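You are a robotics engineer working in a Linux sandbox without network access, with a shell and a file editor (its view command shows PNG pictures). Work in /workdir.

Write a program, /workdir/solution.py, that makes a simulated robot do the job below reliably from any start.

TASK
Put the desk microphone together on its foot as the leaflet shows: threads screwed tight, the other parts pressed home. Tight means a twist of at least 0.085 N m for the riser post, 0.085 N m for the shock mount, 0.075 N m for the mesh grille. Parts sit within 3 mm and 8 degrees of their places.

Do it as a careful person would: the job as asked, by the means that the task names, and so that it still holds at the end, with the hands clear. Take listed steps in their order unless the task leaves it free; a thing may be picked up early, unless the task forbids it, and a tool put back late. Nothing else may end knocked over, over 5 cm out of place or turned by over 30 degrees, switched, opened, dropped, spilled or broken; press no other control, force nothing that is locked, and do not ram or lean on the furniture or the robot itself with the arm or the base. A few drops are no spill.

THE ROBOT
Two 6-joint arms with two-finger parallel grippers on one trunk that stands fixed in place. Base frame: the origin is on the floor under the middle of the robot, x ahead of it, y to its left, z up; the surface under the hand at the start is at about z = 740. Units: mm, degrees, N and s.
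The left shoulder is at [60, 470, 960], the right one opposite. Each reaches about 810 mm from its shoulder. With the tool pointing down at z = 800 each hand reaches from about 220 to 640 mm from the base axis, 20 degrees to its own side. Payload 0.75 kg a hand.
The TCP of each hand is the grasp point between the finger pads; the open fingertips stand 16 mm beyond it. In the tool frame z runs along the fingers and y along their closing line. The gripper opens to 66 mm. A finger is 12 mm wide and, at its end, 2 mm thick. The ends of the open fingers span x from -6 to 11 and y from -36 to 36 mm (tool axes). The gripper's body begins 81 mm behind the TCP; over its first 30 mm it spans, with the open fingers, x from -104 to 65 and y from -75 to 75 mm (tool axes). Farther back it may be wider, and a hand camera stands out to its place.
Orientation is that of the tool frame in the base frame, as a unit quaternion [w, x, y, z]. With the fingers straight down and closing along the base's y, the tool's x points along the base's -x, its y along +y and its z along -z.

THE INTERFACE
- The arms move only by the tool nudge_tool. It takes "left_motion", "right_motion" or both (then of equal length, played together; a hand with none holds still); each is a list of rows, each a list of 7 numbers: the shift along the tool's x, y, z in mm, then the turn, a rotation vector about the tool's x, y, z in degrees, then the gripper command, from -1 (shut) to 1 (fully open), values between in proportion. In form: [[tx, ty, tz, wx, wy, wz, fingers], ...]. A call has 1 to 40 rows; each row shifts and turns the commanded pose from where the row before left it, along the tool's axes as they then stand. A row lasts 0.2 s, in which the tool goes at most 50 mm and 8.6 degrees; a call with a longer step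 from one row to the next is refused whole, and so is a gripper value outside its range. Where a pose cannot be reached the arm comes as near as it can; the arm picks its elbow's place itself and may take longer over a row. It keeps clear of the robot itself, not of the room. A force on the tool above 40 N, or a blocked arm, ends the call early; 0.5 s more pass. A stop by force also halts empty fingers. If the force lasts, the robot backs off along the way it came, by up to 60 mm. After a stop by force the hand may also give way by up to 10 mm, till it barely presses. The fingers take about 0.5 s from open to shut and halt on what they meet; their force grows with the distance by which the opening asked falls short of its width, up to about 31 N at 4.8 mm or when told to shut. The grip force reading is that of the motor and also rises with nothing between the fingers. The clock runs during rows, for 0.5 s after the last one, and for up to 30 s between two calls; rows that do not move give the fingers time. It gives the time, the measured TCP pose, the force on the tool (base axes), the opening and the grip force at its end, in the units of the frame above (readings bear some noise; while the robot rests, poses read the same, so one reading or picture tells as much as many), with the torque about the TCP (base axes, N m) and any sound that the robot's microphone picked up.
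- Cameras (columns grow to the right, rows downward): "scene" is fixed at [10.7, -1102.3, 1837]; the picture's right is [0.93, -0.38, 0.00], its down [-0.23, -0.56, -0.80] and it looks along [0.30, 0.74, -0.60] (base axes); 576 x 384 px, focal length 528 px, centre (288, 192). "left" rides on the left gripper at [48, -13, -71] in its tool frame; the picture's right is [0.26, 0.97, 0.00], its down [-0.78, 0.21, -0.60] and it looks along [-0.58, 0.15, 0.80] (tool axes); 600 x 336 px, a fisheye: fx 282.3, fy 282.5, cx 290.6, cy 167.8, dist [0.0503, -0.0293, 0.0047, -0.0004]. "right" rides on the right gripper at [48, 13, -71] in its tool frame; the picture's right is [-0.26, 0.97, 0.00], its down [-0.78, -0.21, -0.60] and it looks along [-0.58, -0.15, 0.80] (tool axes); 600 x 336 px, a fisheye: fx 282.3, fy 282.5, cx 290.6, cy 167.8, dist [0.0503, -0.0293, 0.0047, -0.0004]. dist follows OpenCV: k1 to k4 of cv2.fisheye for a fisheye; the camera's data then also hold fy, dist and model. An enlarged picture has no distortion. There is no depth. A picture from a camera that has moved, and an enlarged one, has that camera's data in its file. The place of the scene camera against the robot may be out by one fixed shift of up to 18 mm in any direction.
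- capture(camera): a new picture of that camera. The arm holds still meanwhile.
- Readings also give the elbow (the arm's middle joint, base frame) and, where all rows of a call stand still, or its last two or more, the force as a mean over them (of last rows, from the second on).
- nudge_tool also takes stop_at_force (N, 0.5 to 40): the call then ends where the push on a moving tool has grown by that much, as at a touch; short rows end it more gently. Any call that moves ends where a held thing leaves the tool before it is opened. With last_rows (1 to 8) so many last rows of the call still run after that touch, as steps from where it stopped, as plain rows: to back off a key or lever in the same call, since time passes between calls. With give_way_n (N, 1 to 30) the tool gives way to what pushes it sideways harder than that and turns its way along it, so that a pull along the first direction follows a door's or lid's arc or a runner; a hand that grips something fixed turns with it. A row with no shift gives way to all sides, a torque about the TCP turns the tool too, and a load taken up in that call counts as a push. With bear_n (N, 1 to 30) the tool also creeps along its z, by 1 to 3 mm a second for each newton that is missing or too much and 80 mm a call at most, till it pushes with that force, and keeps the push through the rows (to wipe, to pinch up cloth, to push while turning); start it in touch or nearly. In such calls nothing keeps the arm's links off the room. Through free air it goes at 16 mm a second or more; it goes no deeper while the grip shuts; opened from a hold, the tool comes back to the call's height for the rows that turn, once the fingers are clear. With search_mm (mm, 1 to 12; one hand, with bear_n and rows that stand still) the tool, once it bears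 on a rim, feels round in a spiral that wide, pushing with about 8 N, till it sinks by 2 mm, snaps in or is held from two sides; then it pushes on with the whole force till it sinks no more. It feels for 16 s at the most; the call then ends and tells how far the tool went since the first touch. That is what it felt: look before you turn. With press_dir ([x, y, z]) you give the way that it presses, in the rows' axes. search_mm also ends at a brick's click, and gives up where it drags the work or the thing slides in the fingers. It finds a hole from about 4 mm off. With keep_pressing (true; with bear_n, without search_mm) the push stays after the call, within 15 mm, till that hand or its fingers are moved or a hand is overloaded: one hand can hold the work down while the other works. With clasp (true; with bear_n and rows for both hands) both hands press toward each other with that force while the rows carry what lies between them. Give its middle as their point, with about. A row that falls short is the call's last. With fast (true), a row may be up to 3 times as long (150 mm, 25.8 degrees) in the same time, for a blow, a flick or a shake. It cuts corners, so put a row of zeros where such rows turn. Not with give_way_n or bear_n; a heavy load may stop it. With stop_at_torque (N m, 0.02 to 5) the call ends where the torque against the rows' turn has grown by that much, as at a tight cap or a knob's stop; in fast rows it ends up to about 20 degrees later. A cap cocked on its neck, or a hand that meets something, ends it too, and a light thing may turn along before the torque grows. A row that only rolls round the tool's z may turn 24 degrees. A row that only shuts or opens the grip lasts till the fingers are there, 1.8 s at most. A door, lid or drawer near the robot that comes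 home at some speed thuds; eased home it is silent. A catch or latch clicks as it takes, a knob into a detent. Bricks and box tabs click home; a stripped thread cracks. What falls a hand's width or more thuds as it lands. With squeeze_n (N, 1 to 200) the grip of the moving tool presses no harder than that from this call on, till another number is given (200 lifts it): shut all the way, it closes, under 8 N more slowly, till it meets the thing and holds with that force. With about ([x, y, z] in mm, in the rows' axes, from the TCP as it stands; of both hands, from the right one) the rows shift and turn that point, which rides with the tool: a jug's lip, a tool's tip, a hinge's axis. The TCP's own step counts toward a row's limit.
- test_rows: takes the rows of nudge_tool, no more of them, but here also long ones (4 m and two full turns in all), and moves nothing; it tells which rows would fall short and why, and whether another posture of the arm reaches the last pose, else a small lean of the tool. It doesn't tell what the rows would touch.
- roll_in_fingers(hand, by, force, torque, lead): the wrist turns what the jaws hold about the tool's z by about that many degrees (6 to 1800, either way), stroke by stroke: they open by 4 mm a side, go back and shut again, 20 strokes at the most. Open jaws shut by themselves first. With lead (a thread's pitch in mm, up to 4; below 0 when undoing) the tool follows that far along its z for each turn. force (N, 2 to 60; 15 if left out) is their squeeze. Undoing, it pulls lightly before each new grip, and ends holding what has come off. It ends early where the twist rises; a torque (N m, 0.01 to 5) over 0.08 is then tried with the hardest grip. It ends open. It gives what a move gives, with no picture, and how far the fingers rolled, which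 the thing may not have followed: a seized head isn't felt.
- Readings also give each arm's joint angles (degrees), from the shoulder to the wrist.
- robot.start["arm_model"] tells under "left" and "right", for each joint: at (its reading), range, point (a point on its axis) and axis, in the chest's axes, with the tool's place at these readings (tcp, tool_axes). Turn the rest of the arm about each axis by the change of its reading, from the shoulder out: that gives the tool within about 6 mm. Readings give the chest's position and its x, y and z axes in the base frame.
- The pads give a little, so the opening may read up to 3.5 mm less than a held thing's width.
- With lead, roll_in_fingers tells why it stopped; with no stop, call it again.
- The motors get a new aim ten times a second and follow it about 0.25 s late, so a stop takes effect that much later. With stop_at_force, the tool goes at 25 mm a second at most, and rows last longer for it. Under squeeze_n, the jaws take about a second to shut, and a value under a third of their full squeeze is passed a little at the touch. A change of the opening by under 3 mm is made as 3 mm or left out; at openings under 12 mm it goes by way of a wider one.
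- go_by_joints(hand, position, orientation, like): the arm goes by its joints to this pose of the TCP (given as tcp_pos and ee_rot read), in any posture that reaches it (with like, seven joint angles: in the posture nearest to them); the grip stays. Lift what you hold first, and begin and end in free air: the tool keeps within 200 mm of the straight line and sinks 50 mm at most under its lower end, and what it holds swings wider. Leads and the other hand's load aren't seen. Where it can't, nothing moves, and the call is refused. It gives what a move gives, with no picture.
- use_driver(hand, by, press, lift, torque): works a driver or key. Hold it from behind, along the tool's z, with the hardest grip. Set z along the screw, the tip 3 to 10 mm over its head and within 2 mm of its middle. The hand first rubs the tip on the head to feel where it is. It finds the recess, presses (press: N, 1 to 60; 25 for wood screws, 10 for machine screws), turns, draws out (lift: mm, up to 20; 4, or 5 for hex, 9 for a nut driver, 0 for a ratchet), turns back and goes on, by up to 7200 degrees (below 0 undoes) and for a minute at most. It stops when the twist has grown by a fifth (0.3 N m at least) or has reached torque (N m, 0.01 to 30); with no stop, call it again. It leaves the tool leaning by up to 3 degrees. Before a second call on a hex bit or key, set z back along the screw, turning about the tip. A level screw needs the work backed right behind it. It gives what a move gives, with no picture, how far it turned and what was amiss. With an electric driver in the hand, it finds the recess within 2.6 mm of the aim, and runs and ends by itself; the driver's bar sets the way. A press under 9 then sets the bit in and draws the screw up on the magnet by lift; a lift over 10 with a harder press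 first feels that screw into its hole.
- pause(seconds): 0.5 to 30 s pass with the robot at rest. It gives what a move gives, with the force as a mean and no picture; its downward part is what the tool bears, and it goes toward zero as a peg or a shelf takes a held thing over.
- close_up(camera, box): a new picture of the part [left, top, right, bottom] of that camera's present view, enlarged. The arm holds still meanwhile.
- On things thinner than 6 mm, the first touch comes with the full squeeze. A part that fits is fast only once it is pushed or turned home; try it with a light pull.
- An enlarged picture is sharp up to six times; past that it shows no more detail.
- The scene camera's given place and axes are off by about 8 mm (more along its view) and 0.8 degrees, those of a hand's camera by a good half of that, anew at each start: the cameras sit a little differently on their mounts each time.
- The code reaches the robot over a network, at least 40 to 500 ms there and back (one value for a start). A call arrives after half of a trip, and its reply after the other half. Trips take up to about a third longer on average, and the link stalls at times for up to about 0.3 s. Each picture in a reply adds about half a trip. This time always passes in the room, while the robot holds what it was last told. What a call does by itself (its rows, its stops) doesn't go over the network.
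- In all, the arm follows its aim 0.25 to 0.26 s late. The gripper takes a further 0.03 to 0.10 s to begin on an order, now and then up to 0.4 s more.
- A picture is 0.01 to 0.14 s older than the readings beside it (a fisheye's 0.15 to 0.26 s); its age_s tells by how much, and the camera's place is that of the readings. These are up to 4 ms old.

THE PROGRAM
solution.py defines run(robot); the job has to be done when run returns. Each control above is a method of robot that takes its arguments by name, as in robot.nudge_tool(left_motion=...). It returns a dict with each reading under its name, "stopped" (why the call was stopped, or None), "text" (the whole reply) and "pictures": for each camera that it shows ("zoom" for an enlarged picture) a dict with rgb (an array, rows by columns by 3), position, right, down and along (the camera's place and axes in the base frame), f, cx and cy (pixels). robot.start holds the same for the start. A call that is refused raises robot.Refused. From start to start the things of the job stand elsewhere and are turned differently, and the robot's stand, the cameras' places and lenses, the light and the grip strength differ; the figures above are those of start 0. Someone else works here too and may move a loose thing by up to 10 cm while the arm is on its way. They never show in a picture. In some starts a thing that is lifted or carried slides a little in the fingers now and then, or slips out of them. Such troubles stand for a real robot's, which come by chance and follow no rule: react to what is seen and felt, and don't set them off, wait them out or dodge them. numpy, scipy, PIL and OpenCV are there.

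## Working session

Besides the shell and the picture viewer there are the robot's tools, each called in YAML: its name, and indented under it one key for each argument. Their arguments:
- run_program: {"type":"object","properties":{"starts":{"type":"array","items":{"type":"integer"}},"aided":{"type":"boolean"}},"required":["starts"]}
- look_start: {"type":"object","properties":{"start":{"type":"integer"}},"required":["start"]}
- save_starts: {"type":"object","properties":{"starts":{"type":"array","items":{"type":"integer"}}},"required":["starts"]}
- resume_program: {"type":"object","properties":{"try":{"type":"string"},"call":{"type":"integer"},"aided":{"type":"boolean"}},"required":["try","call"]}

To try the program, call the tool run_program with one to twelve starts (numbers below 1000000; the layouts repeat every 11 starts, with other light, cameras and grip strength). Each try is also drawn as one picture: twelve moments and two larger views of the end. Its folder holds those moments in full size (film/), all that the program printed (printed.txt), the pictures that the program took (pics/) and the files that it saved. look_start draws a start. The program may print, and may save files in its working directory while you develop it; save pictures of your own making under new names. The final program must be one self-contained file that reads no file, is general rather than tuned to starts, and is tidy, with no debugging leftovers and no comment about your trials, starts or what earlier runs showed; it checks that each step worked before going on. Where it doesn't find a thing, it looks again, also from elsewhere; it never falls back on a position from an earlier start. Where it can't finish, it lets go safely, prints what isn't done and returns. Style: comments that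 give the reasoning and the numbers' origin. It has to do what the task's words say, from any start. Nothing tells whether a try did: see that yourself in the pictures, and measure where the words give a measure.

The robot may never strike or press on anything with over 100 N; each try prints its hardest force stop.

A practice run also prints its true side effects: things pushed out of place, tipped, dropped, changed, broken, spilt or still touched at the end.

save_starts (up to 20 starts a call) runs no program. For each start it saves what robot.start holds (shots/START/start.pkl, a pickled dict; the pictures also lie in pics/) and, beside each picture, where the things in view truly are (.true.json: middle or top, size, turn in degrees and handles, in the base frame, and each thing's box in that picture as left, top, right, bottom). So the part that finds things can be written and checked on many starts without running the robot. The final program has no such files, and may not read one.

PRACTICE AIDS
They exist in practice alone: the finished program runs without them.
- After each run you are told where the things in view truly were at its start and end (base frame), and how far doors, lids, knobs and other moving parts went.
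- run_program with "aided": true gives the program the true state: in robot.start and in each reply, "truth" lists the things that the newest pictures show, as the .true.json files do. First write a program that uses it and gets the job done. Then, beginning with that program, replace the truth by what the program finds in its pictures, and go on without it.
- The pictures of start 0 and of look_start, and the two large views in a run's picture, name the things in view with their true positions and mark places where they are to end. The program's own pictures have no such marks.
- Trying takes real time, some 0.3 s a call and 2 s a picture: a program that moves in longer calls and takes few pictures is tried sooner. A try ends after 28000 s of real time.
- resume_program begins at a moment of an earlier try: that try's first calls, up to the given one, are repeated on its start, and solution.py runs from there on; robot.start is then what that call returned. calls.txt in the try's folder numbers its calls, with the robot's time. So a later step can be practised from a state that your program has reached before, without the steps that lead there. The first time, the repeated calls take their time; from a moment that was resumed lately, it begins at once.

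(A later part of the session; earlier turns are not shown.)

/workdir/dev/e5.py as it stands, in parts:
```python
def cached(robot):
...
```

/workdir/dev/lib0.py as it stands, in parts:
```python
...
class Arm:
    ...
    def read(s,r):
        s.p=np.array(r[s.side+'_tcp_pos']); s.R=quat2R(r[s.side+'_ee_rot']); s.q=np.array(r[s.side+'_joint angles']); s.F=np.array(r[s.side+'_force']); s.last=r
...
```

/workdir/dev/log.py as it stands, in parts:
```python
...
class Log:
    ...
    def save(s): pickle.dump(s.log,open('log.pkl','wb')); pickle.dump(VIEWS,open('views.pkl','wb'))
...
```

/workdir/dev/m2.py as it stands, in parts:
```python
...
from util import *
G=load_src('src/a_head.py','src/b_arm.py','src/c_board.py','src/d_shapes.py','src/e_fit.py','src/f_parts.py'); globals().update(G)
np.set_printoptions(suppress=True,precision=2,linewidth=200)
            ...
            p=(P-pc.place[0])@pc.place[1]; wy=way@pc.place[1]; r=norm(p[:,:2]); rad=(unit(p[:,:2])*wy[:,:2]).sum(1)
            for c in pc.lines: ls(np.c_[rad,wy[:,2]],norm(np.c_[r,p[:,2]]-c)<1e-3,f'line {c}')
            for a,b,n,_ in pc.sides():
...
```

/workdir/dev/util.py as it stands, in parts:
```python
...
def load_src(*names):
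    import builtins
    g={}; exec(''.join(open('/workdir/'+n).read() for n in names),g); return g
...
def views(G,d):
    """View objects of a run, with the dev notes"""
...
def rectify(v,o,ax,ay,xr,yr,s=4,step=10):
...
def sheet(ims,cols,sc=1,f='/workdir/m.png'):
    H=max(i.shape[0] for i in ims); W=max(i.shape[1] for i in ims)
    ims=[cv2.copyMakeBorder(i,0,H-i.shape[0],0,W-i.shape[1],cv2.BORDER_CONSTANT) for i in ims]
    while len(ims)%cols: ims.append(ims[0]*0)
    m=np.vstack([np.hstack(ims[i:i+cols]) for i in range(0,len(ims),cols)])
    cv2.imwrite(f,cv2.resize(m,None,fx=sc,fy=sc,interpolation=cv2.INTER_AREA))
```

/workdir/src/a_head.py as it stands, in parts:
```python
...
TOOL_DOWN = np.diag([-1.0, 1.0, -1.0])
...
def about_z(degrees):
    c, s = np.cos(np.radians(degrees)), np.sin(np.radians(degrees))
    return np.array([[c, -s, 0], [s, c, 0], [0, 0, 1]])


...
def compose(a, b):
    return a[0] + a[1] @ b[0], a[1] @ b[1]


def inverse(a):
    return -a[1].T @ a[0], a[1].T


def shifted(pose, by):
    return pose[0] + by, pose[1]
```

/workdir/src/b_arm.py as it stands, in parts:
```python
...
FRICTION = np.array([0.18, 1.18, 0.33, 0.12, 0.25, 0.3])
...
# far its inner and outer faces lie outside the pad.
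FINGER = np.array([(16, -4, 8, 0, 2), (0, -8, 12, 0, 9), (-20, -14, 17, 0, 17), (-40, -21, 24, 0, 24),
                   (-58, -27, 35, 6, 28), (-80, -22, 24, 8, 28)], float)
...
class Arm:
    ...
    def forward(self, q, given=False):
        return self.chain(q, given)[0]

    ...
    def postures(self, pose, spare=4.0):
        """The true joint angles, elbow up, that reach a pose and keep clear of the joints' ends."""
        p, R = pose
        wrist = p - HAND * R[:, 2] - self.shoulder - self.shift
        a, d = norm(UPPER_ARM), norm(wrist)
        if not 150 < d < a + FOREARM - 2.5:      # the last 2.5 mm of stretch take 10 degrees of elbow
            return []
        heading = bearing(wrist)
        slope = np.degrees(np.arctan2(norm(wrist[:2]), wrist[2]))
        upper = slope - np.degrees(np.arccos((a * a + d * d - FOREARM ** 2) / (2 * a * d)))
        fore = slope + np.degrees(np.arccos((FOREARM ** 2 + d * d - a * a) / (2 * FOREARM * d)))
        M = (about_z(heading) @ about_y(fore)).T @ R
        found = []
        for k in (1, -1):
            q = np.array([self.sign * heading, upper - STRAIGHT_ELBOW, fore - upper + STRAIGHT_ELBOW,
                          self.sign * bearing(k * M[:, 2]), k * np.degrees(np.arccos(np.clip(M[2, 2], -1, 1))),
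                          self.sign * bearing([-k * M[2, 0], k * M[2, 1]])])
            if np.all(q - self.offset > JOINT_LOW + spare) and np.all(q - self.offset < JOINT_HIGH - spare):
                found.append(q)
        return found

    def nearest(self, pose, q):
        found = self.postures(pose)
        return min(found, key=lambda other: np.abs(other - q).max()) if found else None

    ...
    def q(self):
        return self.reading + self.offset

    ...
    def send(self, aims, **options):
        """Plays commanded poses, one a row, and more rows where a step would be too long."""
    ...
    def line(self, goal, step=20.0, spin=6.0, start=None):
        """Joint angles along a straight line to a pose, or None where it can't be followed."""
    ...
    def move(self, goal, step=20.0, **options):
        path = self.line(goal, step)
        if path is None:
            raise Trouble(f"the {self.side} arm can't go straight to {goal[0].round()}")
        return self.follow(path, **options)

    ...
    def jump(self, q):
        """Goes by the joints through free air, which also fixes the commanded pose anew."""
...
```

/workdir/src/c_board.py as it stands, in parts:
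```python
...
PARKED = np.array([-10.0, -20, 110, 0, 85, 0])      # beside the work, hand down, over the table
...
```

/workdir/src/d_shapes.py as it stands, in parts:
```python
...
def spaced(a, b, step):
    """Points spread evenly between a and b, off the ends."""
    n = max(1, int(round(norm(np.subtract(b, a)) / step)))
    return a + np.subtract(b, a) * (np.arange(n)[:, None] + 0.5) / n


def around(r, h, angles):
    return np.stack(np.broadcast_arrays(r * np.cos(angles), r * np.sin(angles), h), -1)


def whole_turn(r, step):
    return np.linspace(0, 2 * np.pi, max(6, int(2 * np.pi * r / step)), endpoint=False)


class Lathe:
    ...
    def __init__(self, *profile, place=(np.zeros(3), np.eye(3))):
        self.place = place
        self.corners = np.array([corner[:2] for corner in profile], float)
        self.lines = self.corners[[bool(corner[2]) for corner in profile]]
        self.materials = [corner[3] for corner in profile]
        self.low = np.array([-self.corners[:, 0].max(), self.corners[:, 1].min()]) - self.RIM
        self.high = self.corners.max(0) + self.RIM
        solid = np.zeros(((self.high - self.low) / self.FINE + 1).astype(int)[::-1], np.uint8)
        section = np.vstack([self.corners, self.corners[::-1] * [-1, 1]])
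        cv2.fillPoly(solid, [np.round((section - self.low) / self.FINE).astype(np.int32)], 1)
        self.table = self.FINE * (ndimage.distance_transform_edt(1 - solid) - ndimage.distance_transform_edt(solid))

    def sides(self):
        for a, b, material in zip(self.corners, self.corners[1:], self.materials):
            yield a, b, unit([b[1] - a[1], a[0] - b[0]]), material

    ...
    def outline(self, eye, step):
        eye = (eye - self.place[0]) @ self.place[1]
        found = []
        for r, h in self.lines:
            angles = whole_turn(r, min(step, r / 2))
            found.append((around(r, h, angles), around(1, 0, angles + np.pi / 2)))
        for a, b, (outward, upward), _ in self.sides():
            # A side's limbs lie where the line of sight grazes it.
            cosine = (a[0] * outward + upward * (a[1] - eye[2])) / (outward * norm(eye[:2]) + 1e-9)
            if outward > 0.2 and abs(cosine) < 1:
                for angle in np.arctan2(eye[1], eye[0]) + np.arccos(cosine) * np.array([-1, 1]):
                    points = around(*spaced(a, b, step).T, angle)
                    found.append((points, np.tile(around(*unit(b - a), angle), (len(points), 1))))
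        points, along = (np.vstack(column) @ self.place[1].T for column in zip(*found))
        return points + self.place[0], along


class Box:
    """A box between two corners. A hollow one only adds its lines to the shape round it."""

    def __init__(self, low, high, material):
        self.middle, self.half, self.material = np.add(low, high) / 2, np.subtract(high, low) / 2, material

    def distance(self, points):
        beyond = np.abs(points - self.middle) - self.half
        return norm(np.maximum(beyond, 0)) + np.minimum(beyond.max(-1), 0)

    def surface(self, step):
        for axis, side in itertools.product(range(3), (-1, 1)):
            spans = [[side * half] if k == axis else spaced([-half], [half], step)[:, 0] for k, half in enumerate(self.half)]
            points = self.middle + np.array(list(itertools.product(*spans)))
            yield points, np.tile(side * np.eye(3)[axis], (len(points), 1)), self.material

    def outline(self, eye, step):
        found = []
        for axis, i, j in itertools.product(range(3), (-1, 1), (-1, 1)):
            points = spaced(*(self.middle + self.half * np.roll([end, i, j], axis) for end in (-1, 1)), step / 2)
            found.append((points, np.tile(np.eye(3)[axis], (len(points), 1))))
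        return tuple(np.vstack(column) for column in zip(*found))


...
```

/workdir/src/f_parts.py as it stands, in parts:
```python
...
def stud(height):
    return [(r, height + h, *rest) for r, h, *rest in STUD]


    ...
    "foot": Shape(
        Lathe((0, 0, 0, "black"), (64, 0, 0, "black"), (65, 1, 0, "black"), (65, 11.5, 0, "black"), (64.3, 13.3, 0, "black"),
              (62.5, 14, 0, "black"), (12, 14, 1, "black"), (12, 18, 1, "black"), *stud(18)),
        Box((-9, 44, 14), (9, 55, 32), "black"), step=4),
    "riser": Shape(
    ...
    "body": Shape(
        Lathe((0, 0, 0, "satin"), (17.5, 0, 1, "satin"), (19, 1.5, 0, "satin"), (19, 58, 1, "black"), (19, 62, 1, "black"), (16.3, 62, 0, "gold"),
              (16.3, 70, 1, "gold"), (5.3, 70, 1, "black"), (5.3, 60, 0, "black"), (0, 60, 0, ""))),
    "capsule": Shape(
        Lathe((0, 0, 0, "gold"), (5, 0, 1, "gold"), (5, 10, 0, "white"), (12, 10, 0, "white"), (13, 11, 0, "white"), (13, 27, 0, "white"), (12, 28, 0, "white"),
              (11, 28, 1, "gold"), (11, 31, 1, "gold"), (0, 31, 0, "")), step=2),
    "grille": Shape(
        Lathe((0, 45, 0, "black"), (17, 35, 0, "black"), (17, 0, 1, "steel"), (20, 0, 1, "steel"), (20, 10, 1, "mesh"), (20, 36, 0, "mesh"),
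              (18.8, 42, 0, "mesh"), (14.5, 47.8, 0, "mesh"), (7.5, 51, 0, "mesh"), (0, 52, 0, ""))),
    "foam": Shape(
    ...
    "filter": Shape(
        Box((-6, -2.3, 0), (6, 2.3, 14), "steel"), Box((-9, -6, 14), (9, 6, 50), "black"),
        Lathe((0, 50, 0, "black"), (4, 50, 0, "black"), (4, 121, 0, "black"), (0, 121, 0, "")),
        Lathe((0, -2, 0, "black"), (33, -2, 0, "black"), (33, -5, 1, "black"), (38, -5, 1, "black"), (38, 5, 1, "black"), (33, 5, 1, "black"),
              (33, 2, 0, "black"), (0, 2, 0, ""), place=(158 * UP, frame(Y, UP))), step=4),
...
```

View /workdir/m.png

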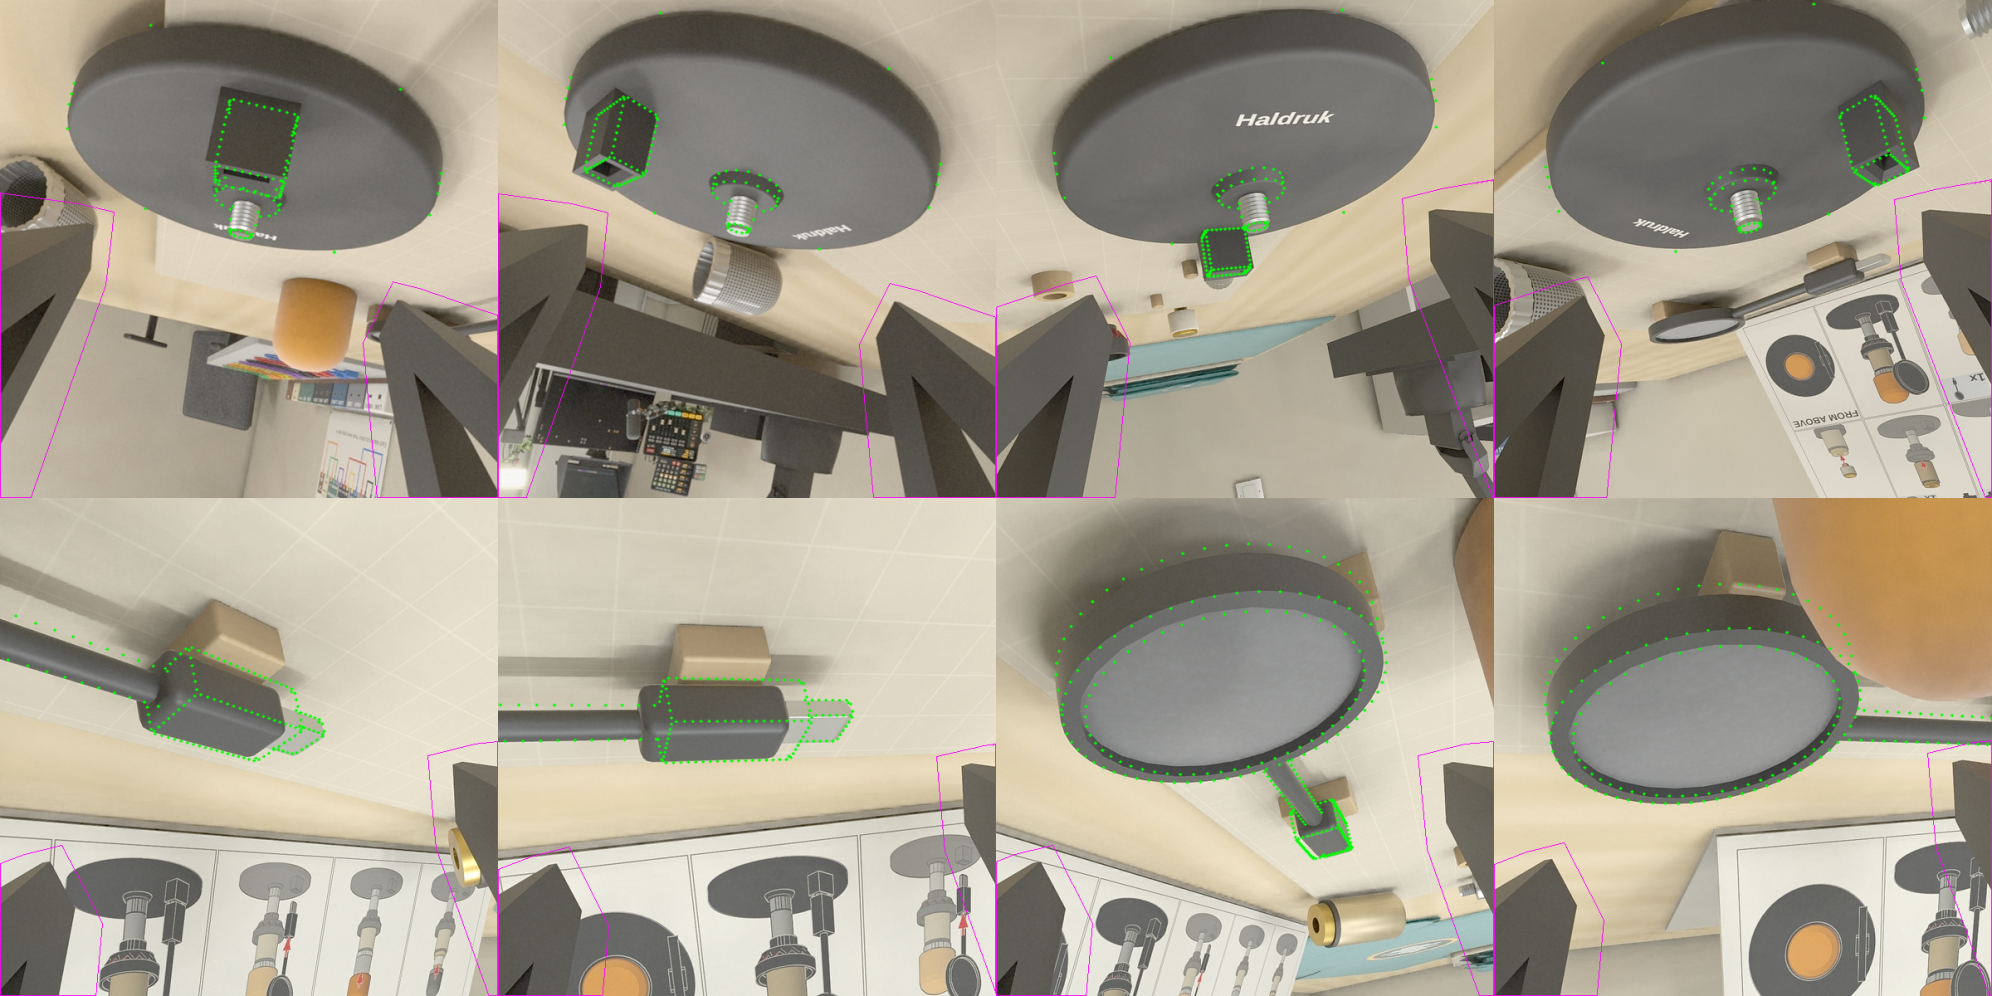

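```bash
cd /workdir; python3 - <<'E'
s=open('src/d_shapes.py').read()
s=s.replace('''        self.lines = self.corners[[bool(corner[2]) for corner in profile]]
''','''        self.sharp = [corner[2] for corner in profile]
''')
s=s.replace('''        for r, h in self.lines:
            angles = whole_turn(r, min(step, r / 2))
            found.append((around(r, h, angles), around(1, 0, angles + np.pi / 2)))
        for a, b, (outward, upward), _ in self.sides():
''','''        sides = list(self.sides())
        for before, after, sharp in zip(sides, sides[1:], self.sharp[1:]):
            # A blunt corner shows only where one of its sides faces the eye and the other does not.
            r, h = after[0]
            angles = whole_turn(r, min(step, r / 2))
            points = around(r, h, angles)
            faces = [(around(*side[2], angles) * (eye - points)).sum(-1) > 0 for side in (before, after)]
            shows = (faces[0] | faces[1]) if sharp else (faces[0] != faces[1]) & (before[2] @ (after[1] - after[0]) < 0)
            found.append((points[shows], around(1, 0, angles[shows] + np.pi / 2)))
        for a, b, (outward, upward), _ in sides:
''')
s=s.replace('''    """A box between two corners. A hollow one only adds its lines to the shape round it."""

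    def __init__(self, low, high, material):
        self.middle, self.half, self.material = np.add(low, high) / 2, np.subtract(high, low) / 2, material
''','''    """A box between two corners. Blunt edges show only in its outline."""

    def __init__(self, low, high, material, sharp=True):
        self.middle, self.half = np.add(low, high) / 2, np.subtract(high, low) / 2
        self.material, self.sharp = material, sharp
''')
s=s.replace('''        found = []
        for axis, i, j in itertools.product(range(3), (-1, 1), (-1, 1)):
            points = spaced(*(self.middle + self.half * np.roll([end, i, j], axis) for end in (-1, 1)), step / 2)
            found.append((points, np.tile(np.eye(3)[axis], (len(points), 1))))
''','''        found = [(np.zeros((0, 3)),) * 2]
        for axis, i, j in itertools.product(range(3), (-1, 1), (-1, 1)):
            faces = (np.roll([0, i, j], axis) * (eye - self.middle) > self.half).sum()
            if faces == 1 or faces == 2 and self.sharp:
                points = spaced(*(self.middle + self.half * np.roll([end, i, j], axis) for end in (-1, 1)), step / 2)
                found.append((points, np.tile(np.eye(3)[axis], (len(points), 1))))
''')
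open('src/d_shapes.py','w').write(s)
s=open('dev/m2.py').read()
s=s.replace("for c in pc.lines:","for c in pc.corners[1:-1]:")
open('dev/m2.py','w').write(s)
s=open('src/f_parts.py').read()
s=s.replace('Box((-9, 44, 14), (9, 55, 32), "black"), step=4)','step=4)')
s=s.replace('Box((-6, -2.3, 0), (6, 2.3, 14), "steel"), Box((-9, -6, 14), (9, 6, 50), "black"),','Box((-6, -2.3, 0), (6, 2.3, 18), "steel"), Box((-8.5, -6.5, 18), (8.5, 6.5, 52), "black", False),')
s=s.replace('(4, 50, 0, "black"), (4, 121, 0, "black")','(3.5, 50, 0, "black"), (3.5, 121, 0, "black")').replace('(33, -5, 1, "black"), (38, -5, 1, "black"), (38, 5, 1, "black"), (33, 5, 1, "black")','(33, -4, 1, "black"), (38, -4, 1, "black"), (38, 4, 1, "black"), (33, 4, 1, "black")')
open('src/f_parts.py','w').write(s)
E
python3 - <<'E'
import pickle
D=pickle.load(open('/tmp/D.pkl','rb'))
for s in(3,9): del D[s,'pop filter']
pickle.dump(D,open('/tmp/D.pkl','wb'))
E
sed -i 's/pose=max((fit_pose(sh,(pose\[0\],pose\[1\]@about_z(a)).*/pass/' dev/m2.py
python3 dev/m2.py foot filter
cat > dev/m4.py <<'E'
import sys; sys.path.insert(0,'dev')
from util import *
G=load_src('src/a_head.py','src/b_arm.py','src/c_board.py','src/d_shapes.py','src/e_fit.py','src/f_parts.py'); globals().update(G)
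D=pickle.load(open('/tmp/D.pkl','rb')); VV={s:views(G,f'runs/008_start{s}') for s in(3,9)}
ims=[]
V=[v for v in VV[3] if v.note.get('name')=='stand foot']; p,R=D[3,'stand foot']
for i in(2,3,4): ims.append(rectify(V[i],p+R[:,2]*32,R[:,0],R[:,1],(-18,18),(35,70),12,2))
for s,i in((3,0),(3,25),(9,0),(9,30)):
  v=VV[s][i]; c=compose(v.pose,inverse(v.arm.mount)); 
  v2=VV[s][i]
  ims.append(rectify(v,c[0]+c[1][:,1]*33*(1 if v.arm.side=='left' else -1),c[1][:,0],c[1][:,2],(-18,18),(-10,25),12,2)) if 0 else None
for s,side in((3,'left'),(3,'right'),(9,'left'),(9,'right')):
  v=[v for v in VV[s] if v.arm.side==side and v.f<800][0]; c=compose(v.pose,inverse(v.arm.mount))
  ims.append(rectify(v,c[0]+c[1][:,1]*33*(1 if side=='left' else -1),c[1][:,0],c[1][:,2],(-18,18),(-10,25),12,2))
V=[v for v in VV[3] if v.note.get('name')=='pop filter']; p,R=D[3,'pop filter']
ims.append(rectify(V[1],p+R[:,1]*2.3,R[:,0],R[:,2],(-18,18),(-5,30),12,2))
sheet(ims,4)
E
python3 dev/m4.py
```

```text
foot 3 [421.3  118.12 745.78] [0. 0. 1.] 8.0 0.42
foot 9 [488.09 -47.38 745.49] [ 0.   -0.01  1.  ] -0.0 0.45
    line [64.  0.] [-0.38  0.4 ] n 40 w 0.12
    line [65.  1.] [-0.2   0.39] n 172 w 0.41
    line [65.  11.5] [-0.16  0.34] n 139 w 0.83
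    line [64.3 13.3] [-0.06 -0.04] n 419 w 0.77
    line [62.5 14. ] [ 0.27 -0.05] n 75 w 0.86
    line [12. 14.] [ 0.1  -0.09] n 86 w 0.46
    line [12. 18.] [0.   0.77] n 161 w 0.37
    line [ 4.75 28.  ] [0.05 0.43] n 26 w 0.67
    line [ 4. 30.] [0.08 0.15] n 120 w 0.64
    side [64.  0.][65.  1.] [-0.29] n 7 w 0.17
    side [65.  1.][65.  11.5] [-0.06] n 52 w 0.73
    side [65.  11.5][64.3 13.3] [0.09] n 20 w 0.79
    side [64.3 13.3][62.5 14. ] [0.15] n 8 w 0.94
    side [12. 14.][12. 18.] [-0.07] n 20 w 0.39
    side [ 4.75 18.  ][ 4.75 28.  ] [0.03] n 40 w 0.71
    side [ 4.  28.2][ 4. 30.] [0.31] n 20 w 0.56
filter 3 [590.25 107.33 763.55] [-0.02 -1.    0.01] 70.4 0.49
filter 9 [638.63 -47.64 764.28] [-0. -1.  0.] 150.0 0.44
    box [-6.  -2.3  0. ] [ 6.   2.3 18. ] [-0.28  0.23  0.35 -0.35  0.42  0.49] n 373 w 0.7
    box [-8.5 -6.5 18. ] [ 8.5  6.5 52. ] [ 0.24  0.25  1.08 -1.19 -0.05  1.17] n 750 w 0.56
    line [  3.5 121. ] [-0.12 -0.68] n 5 w 0.63
    side [ 3.5 50. ][  3.5 121. ] [-0.08] n 440 w 0.85
    line [38. -4.] [-0.24 -0.2 ] n 192 w 0.6
    line [38.  4.] [-0.03 -0.05] n 588 w 0.81
    line [33.  4.] [0.24 0.01] n 510 w 0.71
    side [38. -4.][38.  4.] [-0.18] n 35 w 0.82
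```

View /workdir/m.png

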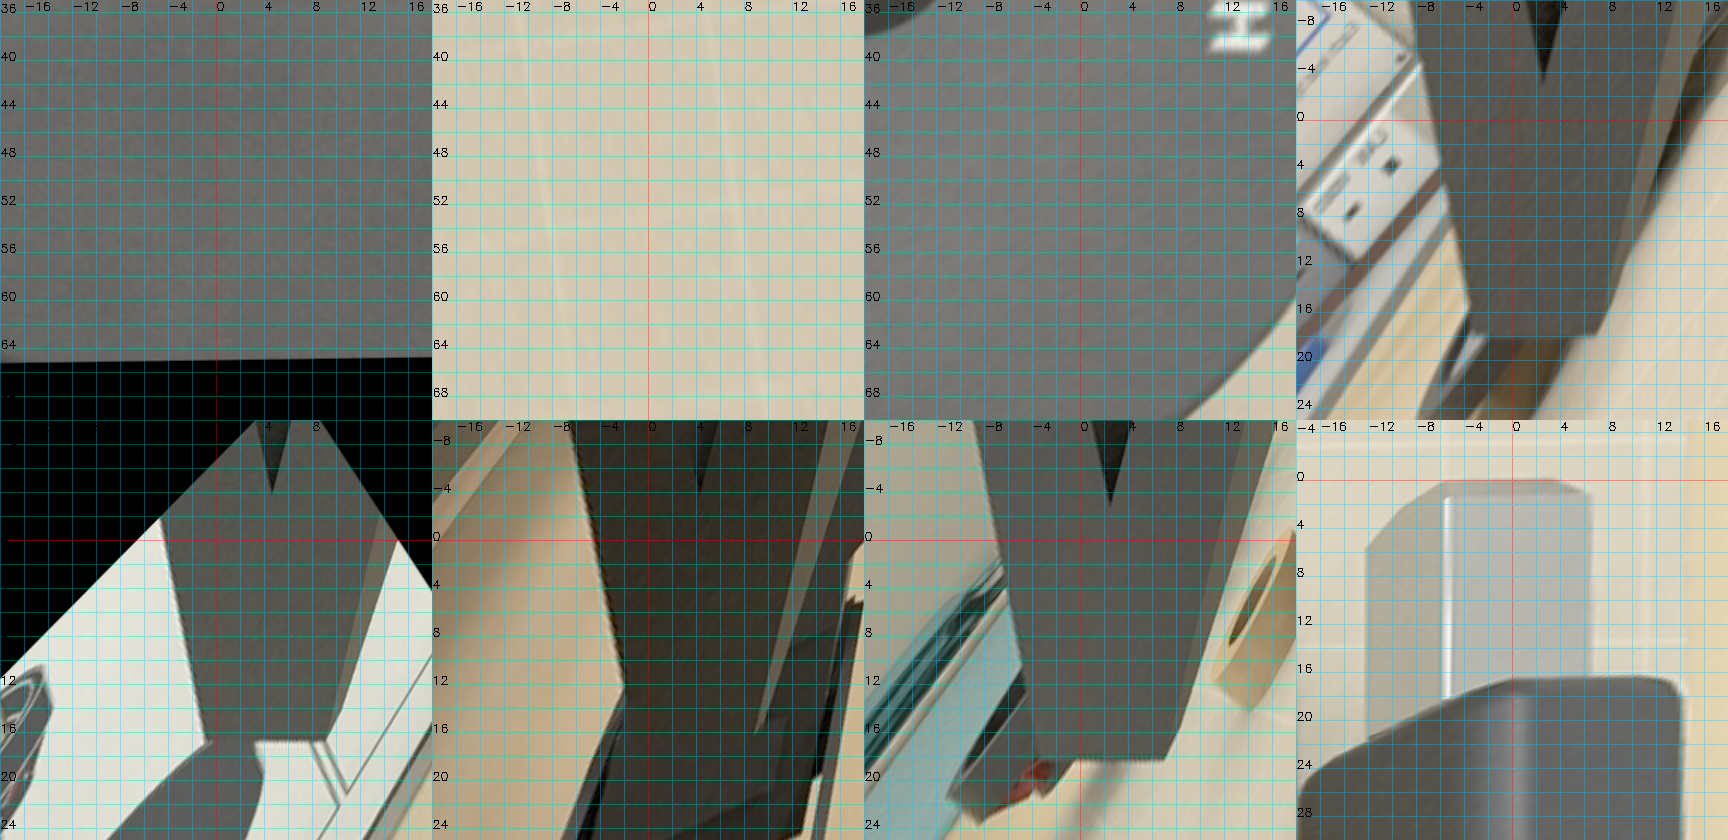

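```bash
cd /workdir; python3 - <<'E'
s=open('src/f_parts.py').read()
s=s.replace('''(65, 11.5, 0, "black"), (64.3, 13.3, 0, "black"),
              (62.5, 14, 0, "black"), (12, 14, 1, "black"), (12, 18, 1, "black"), *stud(18)),''','''(65, 9.5, 0, "black"), (64.3, 11.3, 0, "black"),
              (62.5, 12, 0, "black"), (12, 12, 1, "black"), (12, 16, 1, "black"), *stud(16)),''')
s=s.replace('Box((-6, -2.3, 0), (6, 2.3, 18), "steel"), Box((-8.5, -6.5, 18), (8.5, 6.5, 52), "black", False),','Box((-6, -2.3, 0), (6, 2.3, 18), "steel"), Box((-7.7, -6.3, 19), (7.7, 6.3, 53), "black", False),')
open('src/f_parts.py','w').write(s)
import pickle,numpy as np
D=pickle.load(open('/tmp/D.pkl','rb'))
for s,y in((3,-172),(9,180)):
    a=np.radians(y+180); D[s,'stand foot']=(D[s,'stand foot'][0]+[0,0,2],np.array([[np.cos(a),-np.sin(a),0],[np.sin(a),np.cos(a),0],[0,0,1]]))
pickle.dump(D,open('/tmp/D.pkl','wb'))
E
python3 dev/m2.py foot filter
cat > dev/m4.py <<'E'
import sys; sys.path.insert(0,'dev')
from util import *
G=load_src('src/a_head.py','src/b_arm.py','src/c_board.py','src/d_shapes.py','src/e_fit.py','src/f_parts.py'); globals().update(G)
D=pickle.load(open('/tmp/D.pkl','rb')); VV={s:views(G,f'runs/008_start{s}') for s in(3,9)}
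ims=[]
V=[v for v in VV[3] if v.note.get('name')=='stand foot']; p,R=D[3,'stand foot']
for i in(0,2,3,4): ims.append(rectify(V[i],p+R[:,2]*32,R[:,0],R[:,1],(-18,18),(35,70),12,2) if 1 else 0)
for i in(0,2,3,4): ims.append(rectify(V[i],p+R[:,2]*32,R[:,0],R[:,1],(-18,18),(-70,-35),12,2) if 1 else 0)
sheet(ims,4)
E
python3 dev/m4.py
```

```text
foot 3 [421.23 118.4  747.73] [0.   0.01 1.  ] 98.0 0.48
foot 9 [488.01 -47.34 747.47] [ 0.   -0.01  1.  ] 90.0 0.46
    line [64.  0.] [-0.07  0.13] n 58 w 0.62
    line [65.  1.] [-0.19 -0.09] n 184 w 0.65
    line [65.   9.5] [-0.27  0.77] n 137 w 0.83
    line [64.3 11.3] [-0.05 -0.06] n 418 w 0.78
    line [62.5 12. ] [ 0.21 -0.02] n 73 w 0.85
    line [12. 12.] [0.22 0.06] n 85 w 0.46
    line [12. 16.] [-0.03  0.82] n 162 w 0.37
    line [ 4.75 26.  ] [0.12 0.28] n 26 w 0.66
    line [ 4. 28.] [0.1  0.14] n 120 w 0.65
    side [64.  0.][65.  1.] [-0.12] n 9 w 0.59
    side [65.  1.][65.   9.5] [-0.12] n 35 w 0.75
    side [65.   9.5][64.3 11.3] [0.12] n 20 w 0.8
    side [64.3 11.3][62.5 12. ] [0.17] n 8 w 0.93
    side [12. 12.][12. 16.] [-0.14] n 20 w 0.38
    side [ 4.75 16.  ][ 4.75 26.  ] [0.04] n 40 w 0.72
    side [ 4.  26.2][ 4. 28.] [0.34] n 20 w 0.58
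filter 3 [589.61 107.18 763.94] [-0.02 -1.    0.01] 76.7 0.56
filter 9 [638.43 -47.8  764.54] [-0. -1.  0.] 170.5 0.49
    box [-6.  -2.3  0. ] [ 6.   2.3 18. ] [-0.14  0.2   0.45 -0.27  0.35  0.32] n 448 w 0.71
    box [-7.7 -6.3 19. ] [ 7.7  6.3 53. ] [ 0.02  0.23  0.47 -0.62  0.1   0.9 ] n 739 w 0.78
    line [  3.5 121. ] [-0.13 -0.81] n 5 w 0.54
    side [ 3.5 50. ][  3.5 121. ] [-0.08] n 428 w 0.88
    line [38. -4.] [-0.24 -0.17] n 191 w 0.59
    line [38.  4.] [-0.04 -0.06] n 588 w 0.8
    line [33.  4.] [ 0.24 -0.01] n 510 w 0.71
    side [38. -4.][38.  4.] [-0.17] n 35 w 0.81
```

View /workdir/m.png

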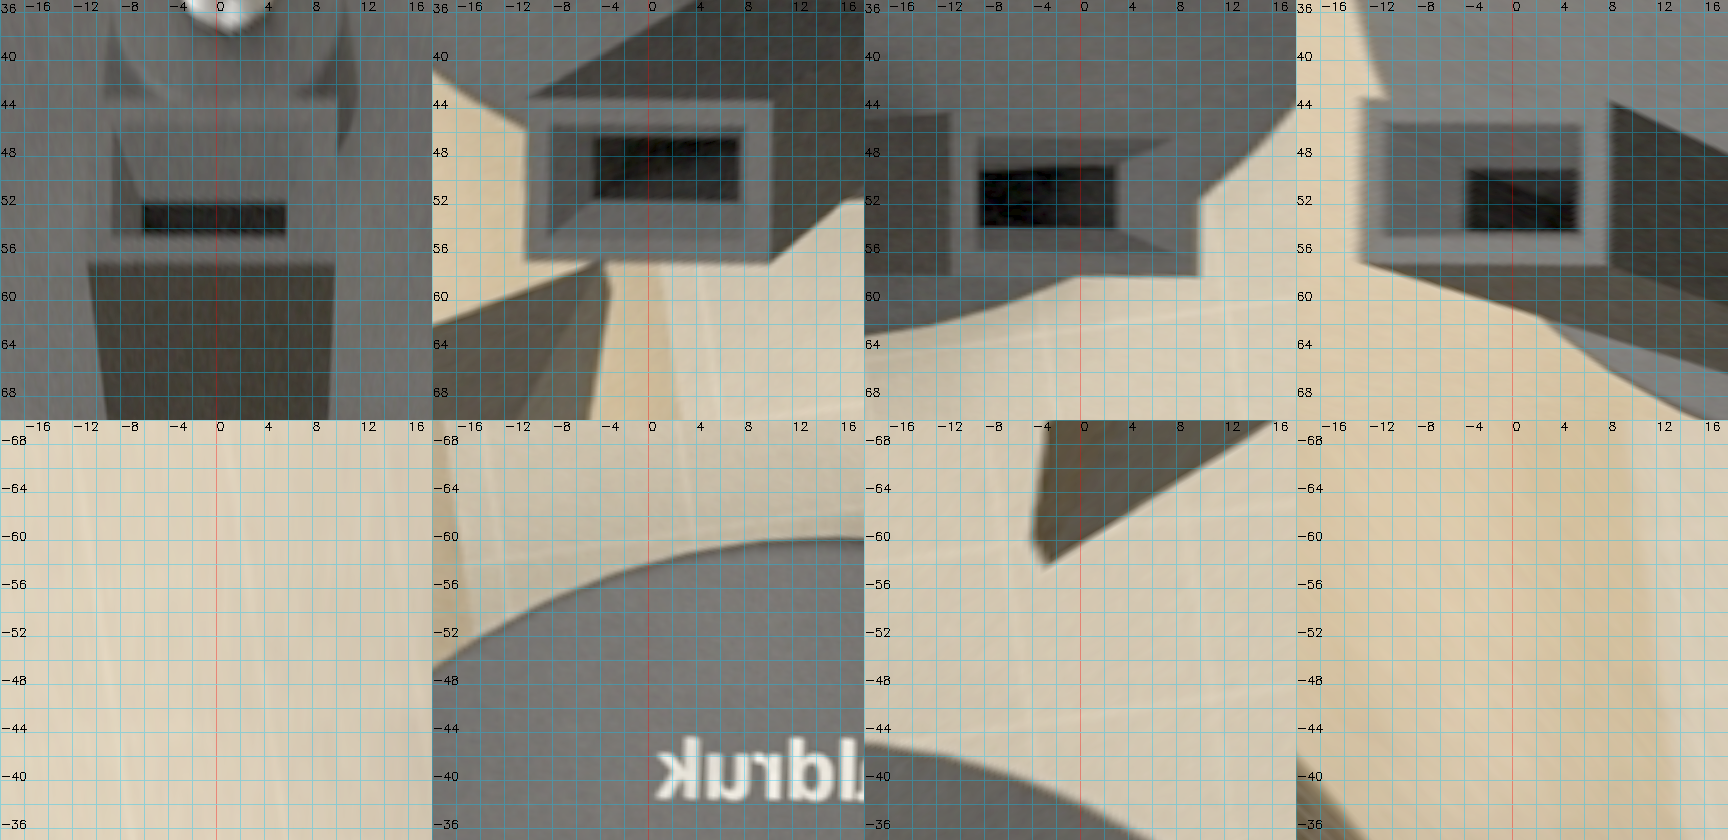

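```bash
cd /workdir; python3 - <<'E'
s=open('src/f_parts.py').read()
s=s.replace('''*stud(16)),
        step=4)''','''*stud(16)),
        Box((-10.2, 43.2, 12), (10.2, 56.8, 32), "black"), step=4)''')
s=s.replace('(65, 9.5, 0, "black"), (64.3, 11.3, 0, "black")','(65, 10, 0, "black"), (64.3, 11.3, 0, "black")')
s=s.replace('Box((-6, -2.3, 0), (6, 2.3, 18), "steel"), Box((-7.7, -6.3, 19), (7.7, 6.3, 53), "black", False),','Box((-6, -2.3, 0), (6, 2.3, 18), "steel"), Box((-7.4, -6.3, 19), (7.4, 6.3, 53.5), "black", False),')
s=s.replace('(5, 0, 1, "gold"), (5, 10, 0, "white")','(5.3, 0, 1, "gold"), (5.3, 10, 0, "white")').replace('(5.3, 70, 1, "black"), (5.3, 60, 0, "black")','(5.7, 70, 1, "black"), (5.7, 60, 0, "black")')
s=s.replace('''(20, 10, 1, "mesh"), (20, 36, 0, "mesh"),
              (18.8, 42, 0, "mesh"), (14.5, 47.8, 0, "mesh"), (7.5, 51, 0, "mesh"), (0, 52, 0, "")''','''(19.8, 10, 1, "mesh"), (19.7, 36, 0, "mesh"),
              (18.4, 41.8, 0, "mesh"), (14.3, 47.6, 0, "mesh"), (7.4, 50.7, 0, "mesh"), (0, 52, 0, "")''')
s=s.replace('(17.5, 0, 1, "satin"), (19, 1.5, 0, "satin")','(17, 0, 1, "satin"), (19, 2, 0, "satin")')
open('src/f_parts.py','w').write(s)
s=open('src/b_arm.py').read()
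s=s.replace("FINGER = np.array([(16, -4, 8, 0, 2), (0, -8, 12, 0, 9),","FINGER = np.array([(16, -3, 9, 0, 2), (0, -7, 13, 0, 9),")
open('src/b_arm.py','w').write(s)
s=open('dev/e5.py').read()
open('dev/cached.py','w').write(s[:s.index('CORN=')])
E
cat > dev/e6.py <<'E'
def run(robot):
    robot=Log(robot); out=[]
    try:
        arms,board=cached(robot); L,Rr=arms
        goal=(np.array([310,0,860.]),about_z(-60)@TOOL_DOWN)
        L.jump(L.nearest(shifted(goal,[0,0,40]),PARKED)); L.move(goal,step=5)
        for mode in('plain','dither'):
          for j,st,n in((0,0.05,9),(1,0.25,8),(2,0.1,9),(3,0.1,8),(4,0.1,8)):
            if mode=='dither' and j in(1,3): continue
            base=L.nearest(L.aim,L.q); sh=L.shift; L.shift=np.zeros(3); base=L.nearest(L.aim,L.reading); L.shift=sh
            for k in list(range(1,n+1))+list(range(n-1,-n-1,-1))+list(range(-n+1,1)):
                a=base+np.eye(6)[j]*st*k
                if mode=='plain': seq=[a,a]
                else: seq=[a+np.eye(6)[j]*FRICTION[j]*x for x in(-4,-4,-2,-1,-.5,0,0)]
                L.send([L.forward(x,given=True) for x in seq]); out.append((mode,j,st*k,L.reading.copy()))
        pickle.dump(out,open('ramp.pkl','wb'))
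    except Exception: traceback.print_exc(file=__import__('sys').stdout)
    finally: robot.save()
E
cat src/a_head.py src/b_arm.py src/c_board.py dev/log.py dev/cached.py dev/e6.py > solution.py
```

```text
(no output)
```

run_program:
  starts: [3,9]

```text
start 3: the program ran to its end; ended at 385 s after 276 calls; force stops 0; side effects: none; picture: runs/009_start3/film.png
truly, at the start (base frame, mm): stand foot middle [426.0, 118.0, 764.0], turned -172.0 degrees; riser post middle [512.0, 345.0, 758.0], turned -1.0 degrees; shock mount middle [397.0, 320.0, 767.0], turned 151.0 degrees; microphone body middle [619.0, 302.0, 767.0], turned 151.0 degrees; microphone capsule middle [503.0, 244.0, 763.0], turned 85.0 degrees; mesh grille middle [334.0, 19.0, 760.0], turned -156.0 degrees; foam windscreen middle [505.0, -43.0, 778.0], turned 19.0 degrees; pop filter middle [591.0, 7.0, 765.0], turned -1.0 degrees; beige project board middle [515.0, 126.0, 750.0], turned -91.0 degrees
truly, at the end (base frame, mm): stand foot middle [426.0, 118.0, 764.0], turned -172.0 degrees; riser post middle [512.0, 345.0, 758.0], turned -1.0 degrees; shock mount middle [397.0, 320.0, 767.0], turned 151.0 degrees; microphone body middle [619.0, 302.0, 767.0], turned 151.0 degrees; microphone capsule middle [503.0, 244.0, 763.0], turned 85.0 degrees; mesh grille middle [334.0, 19.0, 760.0], turned -156.0 degrees; foam windscreen middle [505.0, -43.0, 778.0], turned 19.0 degrees; pop filter middle [591.0, 7.0, 765.0], turned -1.0 degrees; beige project board middle [515.0, 126.0, 750.0], turned -91.0 degrees

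start 9: the program ran to its end; ended at 372 s after 276 calls; force stops 0; side effects: none; picture: runs/009_start9/film.png
truly, at the start (base frame, mm): stand foot middle [493.0, -50.0, 764.0], turned 180.0 degrees; riser post middle [481.0, 56.0, 758.0], turned -172.0 degrees; shock mount middle [564.0, 189.0, 767.0], turned -93.0 degrees; microphone body middle [680.0, 183.0, 767.0], turned 101.0 degrees; microphone capsule middle [482.0, 233.0, 755.0], turned -156.0 degrees; mesh grille middle [490.0, -182.0, 768.0], turned 83.0 degrees; foam windscreen middle [491.0, -292.0, 776.0], turned 162.0 degrees; pop filter middle [643.0, -148.0, 765.0], turned 0.0 degrees; beige project board middle [565.0, -30.0, 750.0], turned -90.0 degrees
truly, at the end (base frame, mm): stand foot middle [493.0, -50.0, 764.0], turned 180.0 degrees; riser post middle [481.0, 56.0, 758.0], turned -172.0 degrees; shock mount middle [564.0, 189.0, 767.0], turned -93.0 degrees; microphone body middle [680.0, 183.0, 767.0], turned 101.0 degrees; microphone capsule middle [482.0, 233.0, 755.0], turned -156.0 degrees; mesh grille middle [490.0, -182.0, 768.0], turned 83.0 degrees; foam windscreen middle [491.0, -292.0, 776.0], turned 162.0 degrees; pop filter middle [643.0, -148.0, 765.0], turned 0.0 degrees; beige project board middle [565.0, -30.0, 750.0], turned -90.0 degrees
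```

```bash
cd /workdir; python3 - <<'E'
import pickle,numpy as np,cv2,sys
sys.path.insert(0,'dev'); from util import sheet
ims=[]
for s in(3,9):
    o=pickle.load(open(f'runs/009_start{s}/ramp.pkl','rb'))
    for key in dict.fromkeys((m,j) for m,j,_,_ in o):
        r=[(a,q) for m,j,a,q in o if (m,j)==key]; a=np.array([x[0] for x in r]); q=np.array([x[1] for x in r]); q=q-q.mean(0); S=110/abs(a).max()
        im=np.full((260,250,3),255,np.uint8); P=lambda x,y:(int(125+x*S),int(130-y*S))
        cv2.line(im,P(-3,-3),P(3,3),(220,220,220))
        for jj,c in zip(range(6),[(255,200,200),(200,255,200),(200,200,255),(255,200,255),(200,255,255),(230,230,230)]):
            if jj!=key[1]: cv2.polylines(im,[np.array([P(x,y) for x,y in zip(a,q[:,jj])])],False,c)
        cv2.polylines(im,[np.array([P(x,y) for x,y in zip(a,q[:,key[1]])])],False,(0,0,0))
        for x,y in zip(a,q[:,key[1]]): cv2.circle(im,P(x,y),2,(0,0,255),-1)
        cv2.putText(im,f'{s} {key[0]} j{key[1]+1} +-{abs(a).max():.2f}',(2,12),0,0.45,(0,0,0)); ims.append(im)
sheet(ims,8)
E
```

```text
(no output)
```

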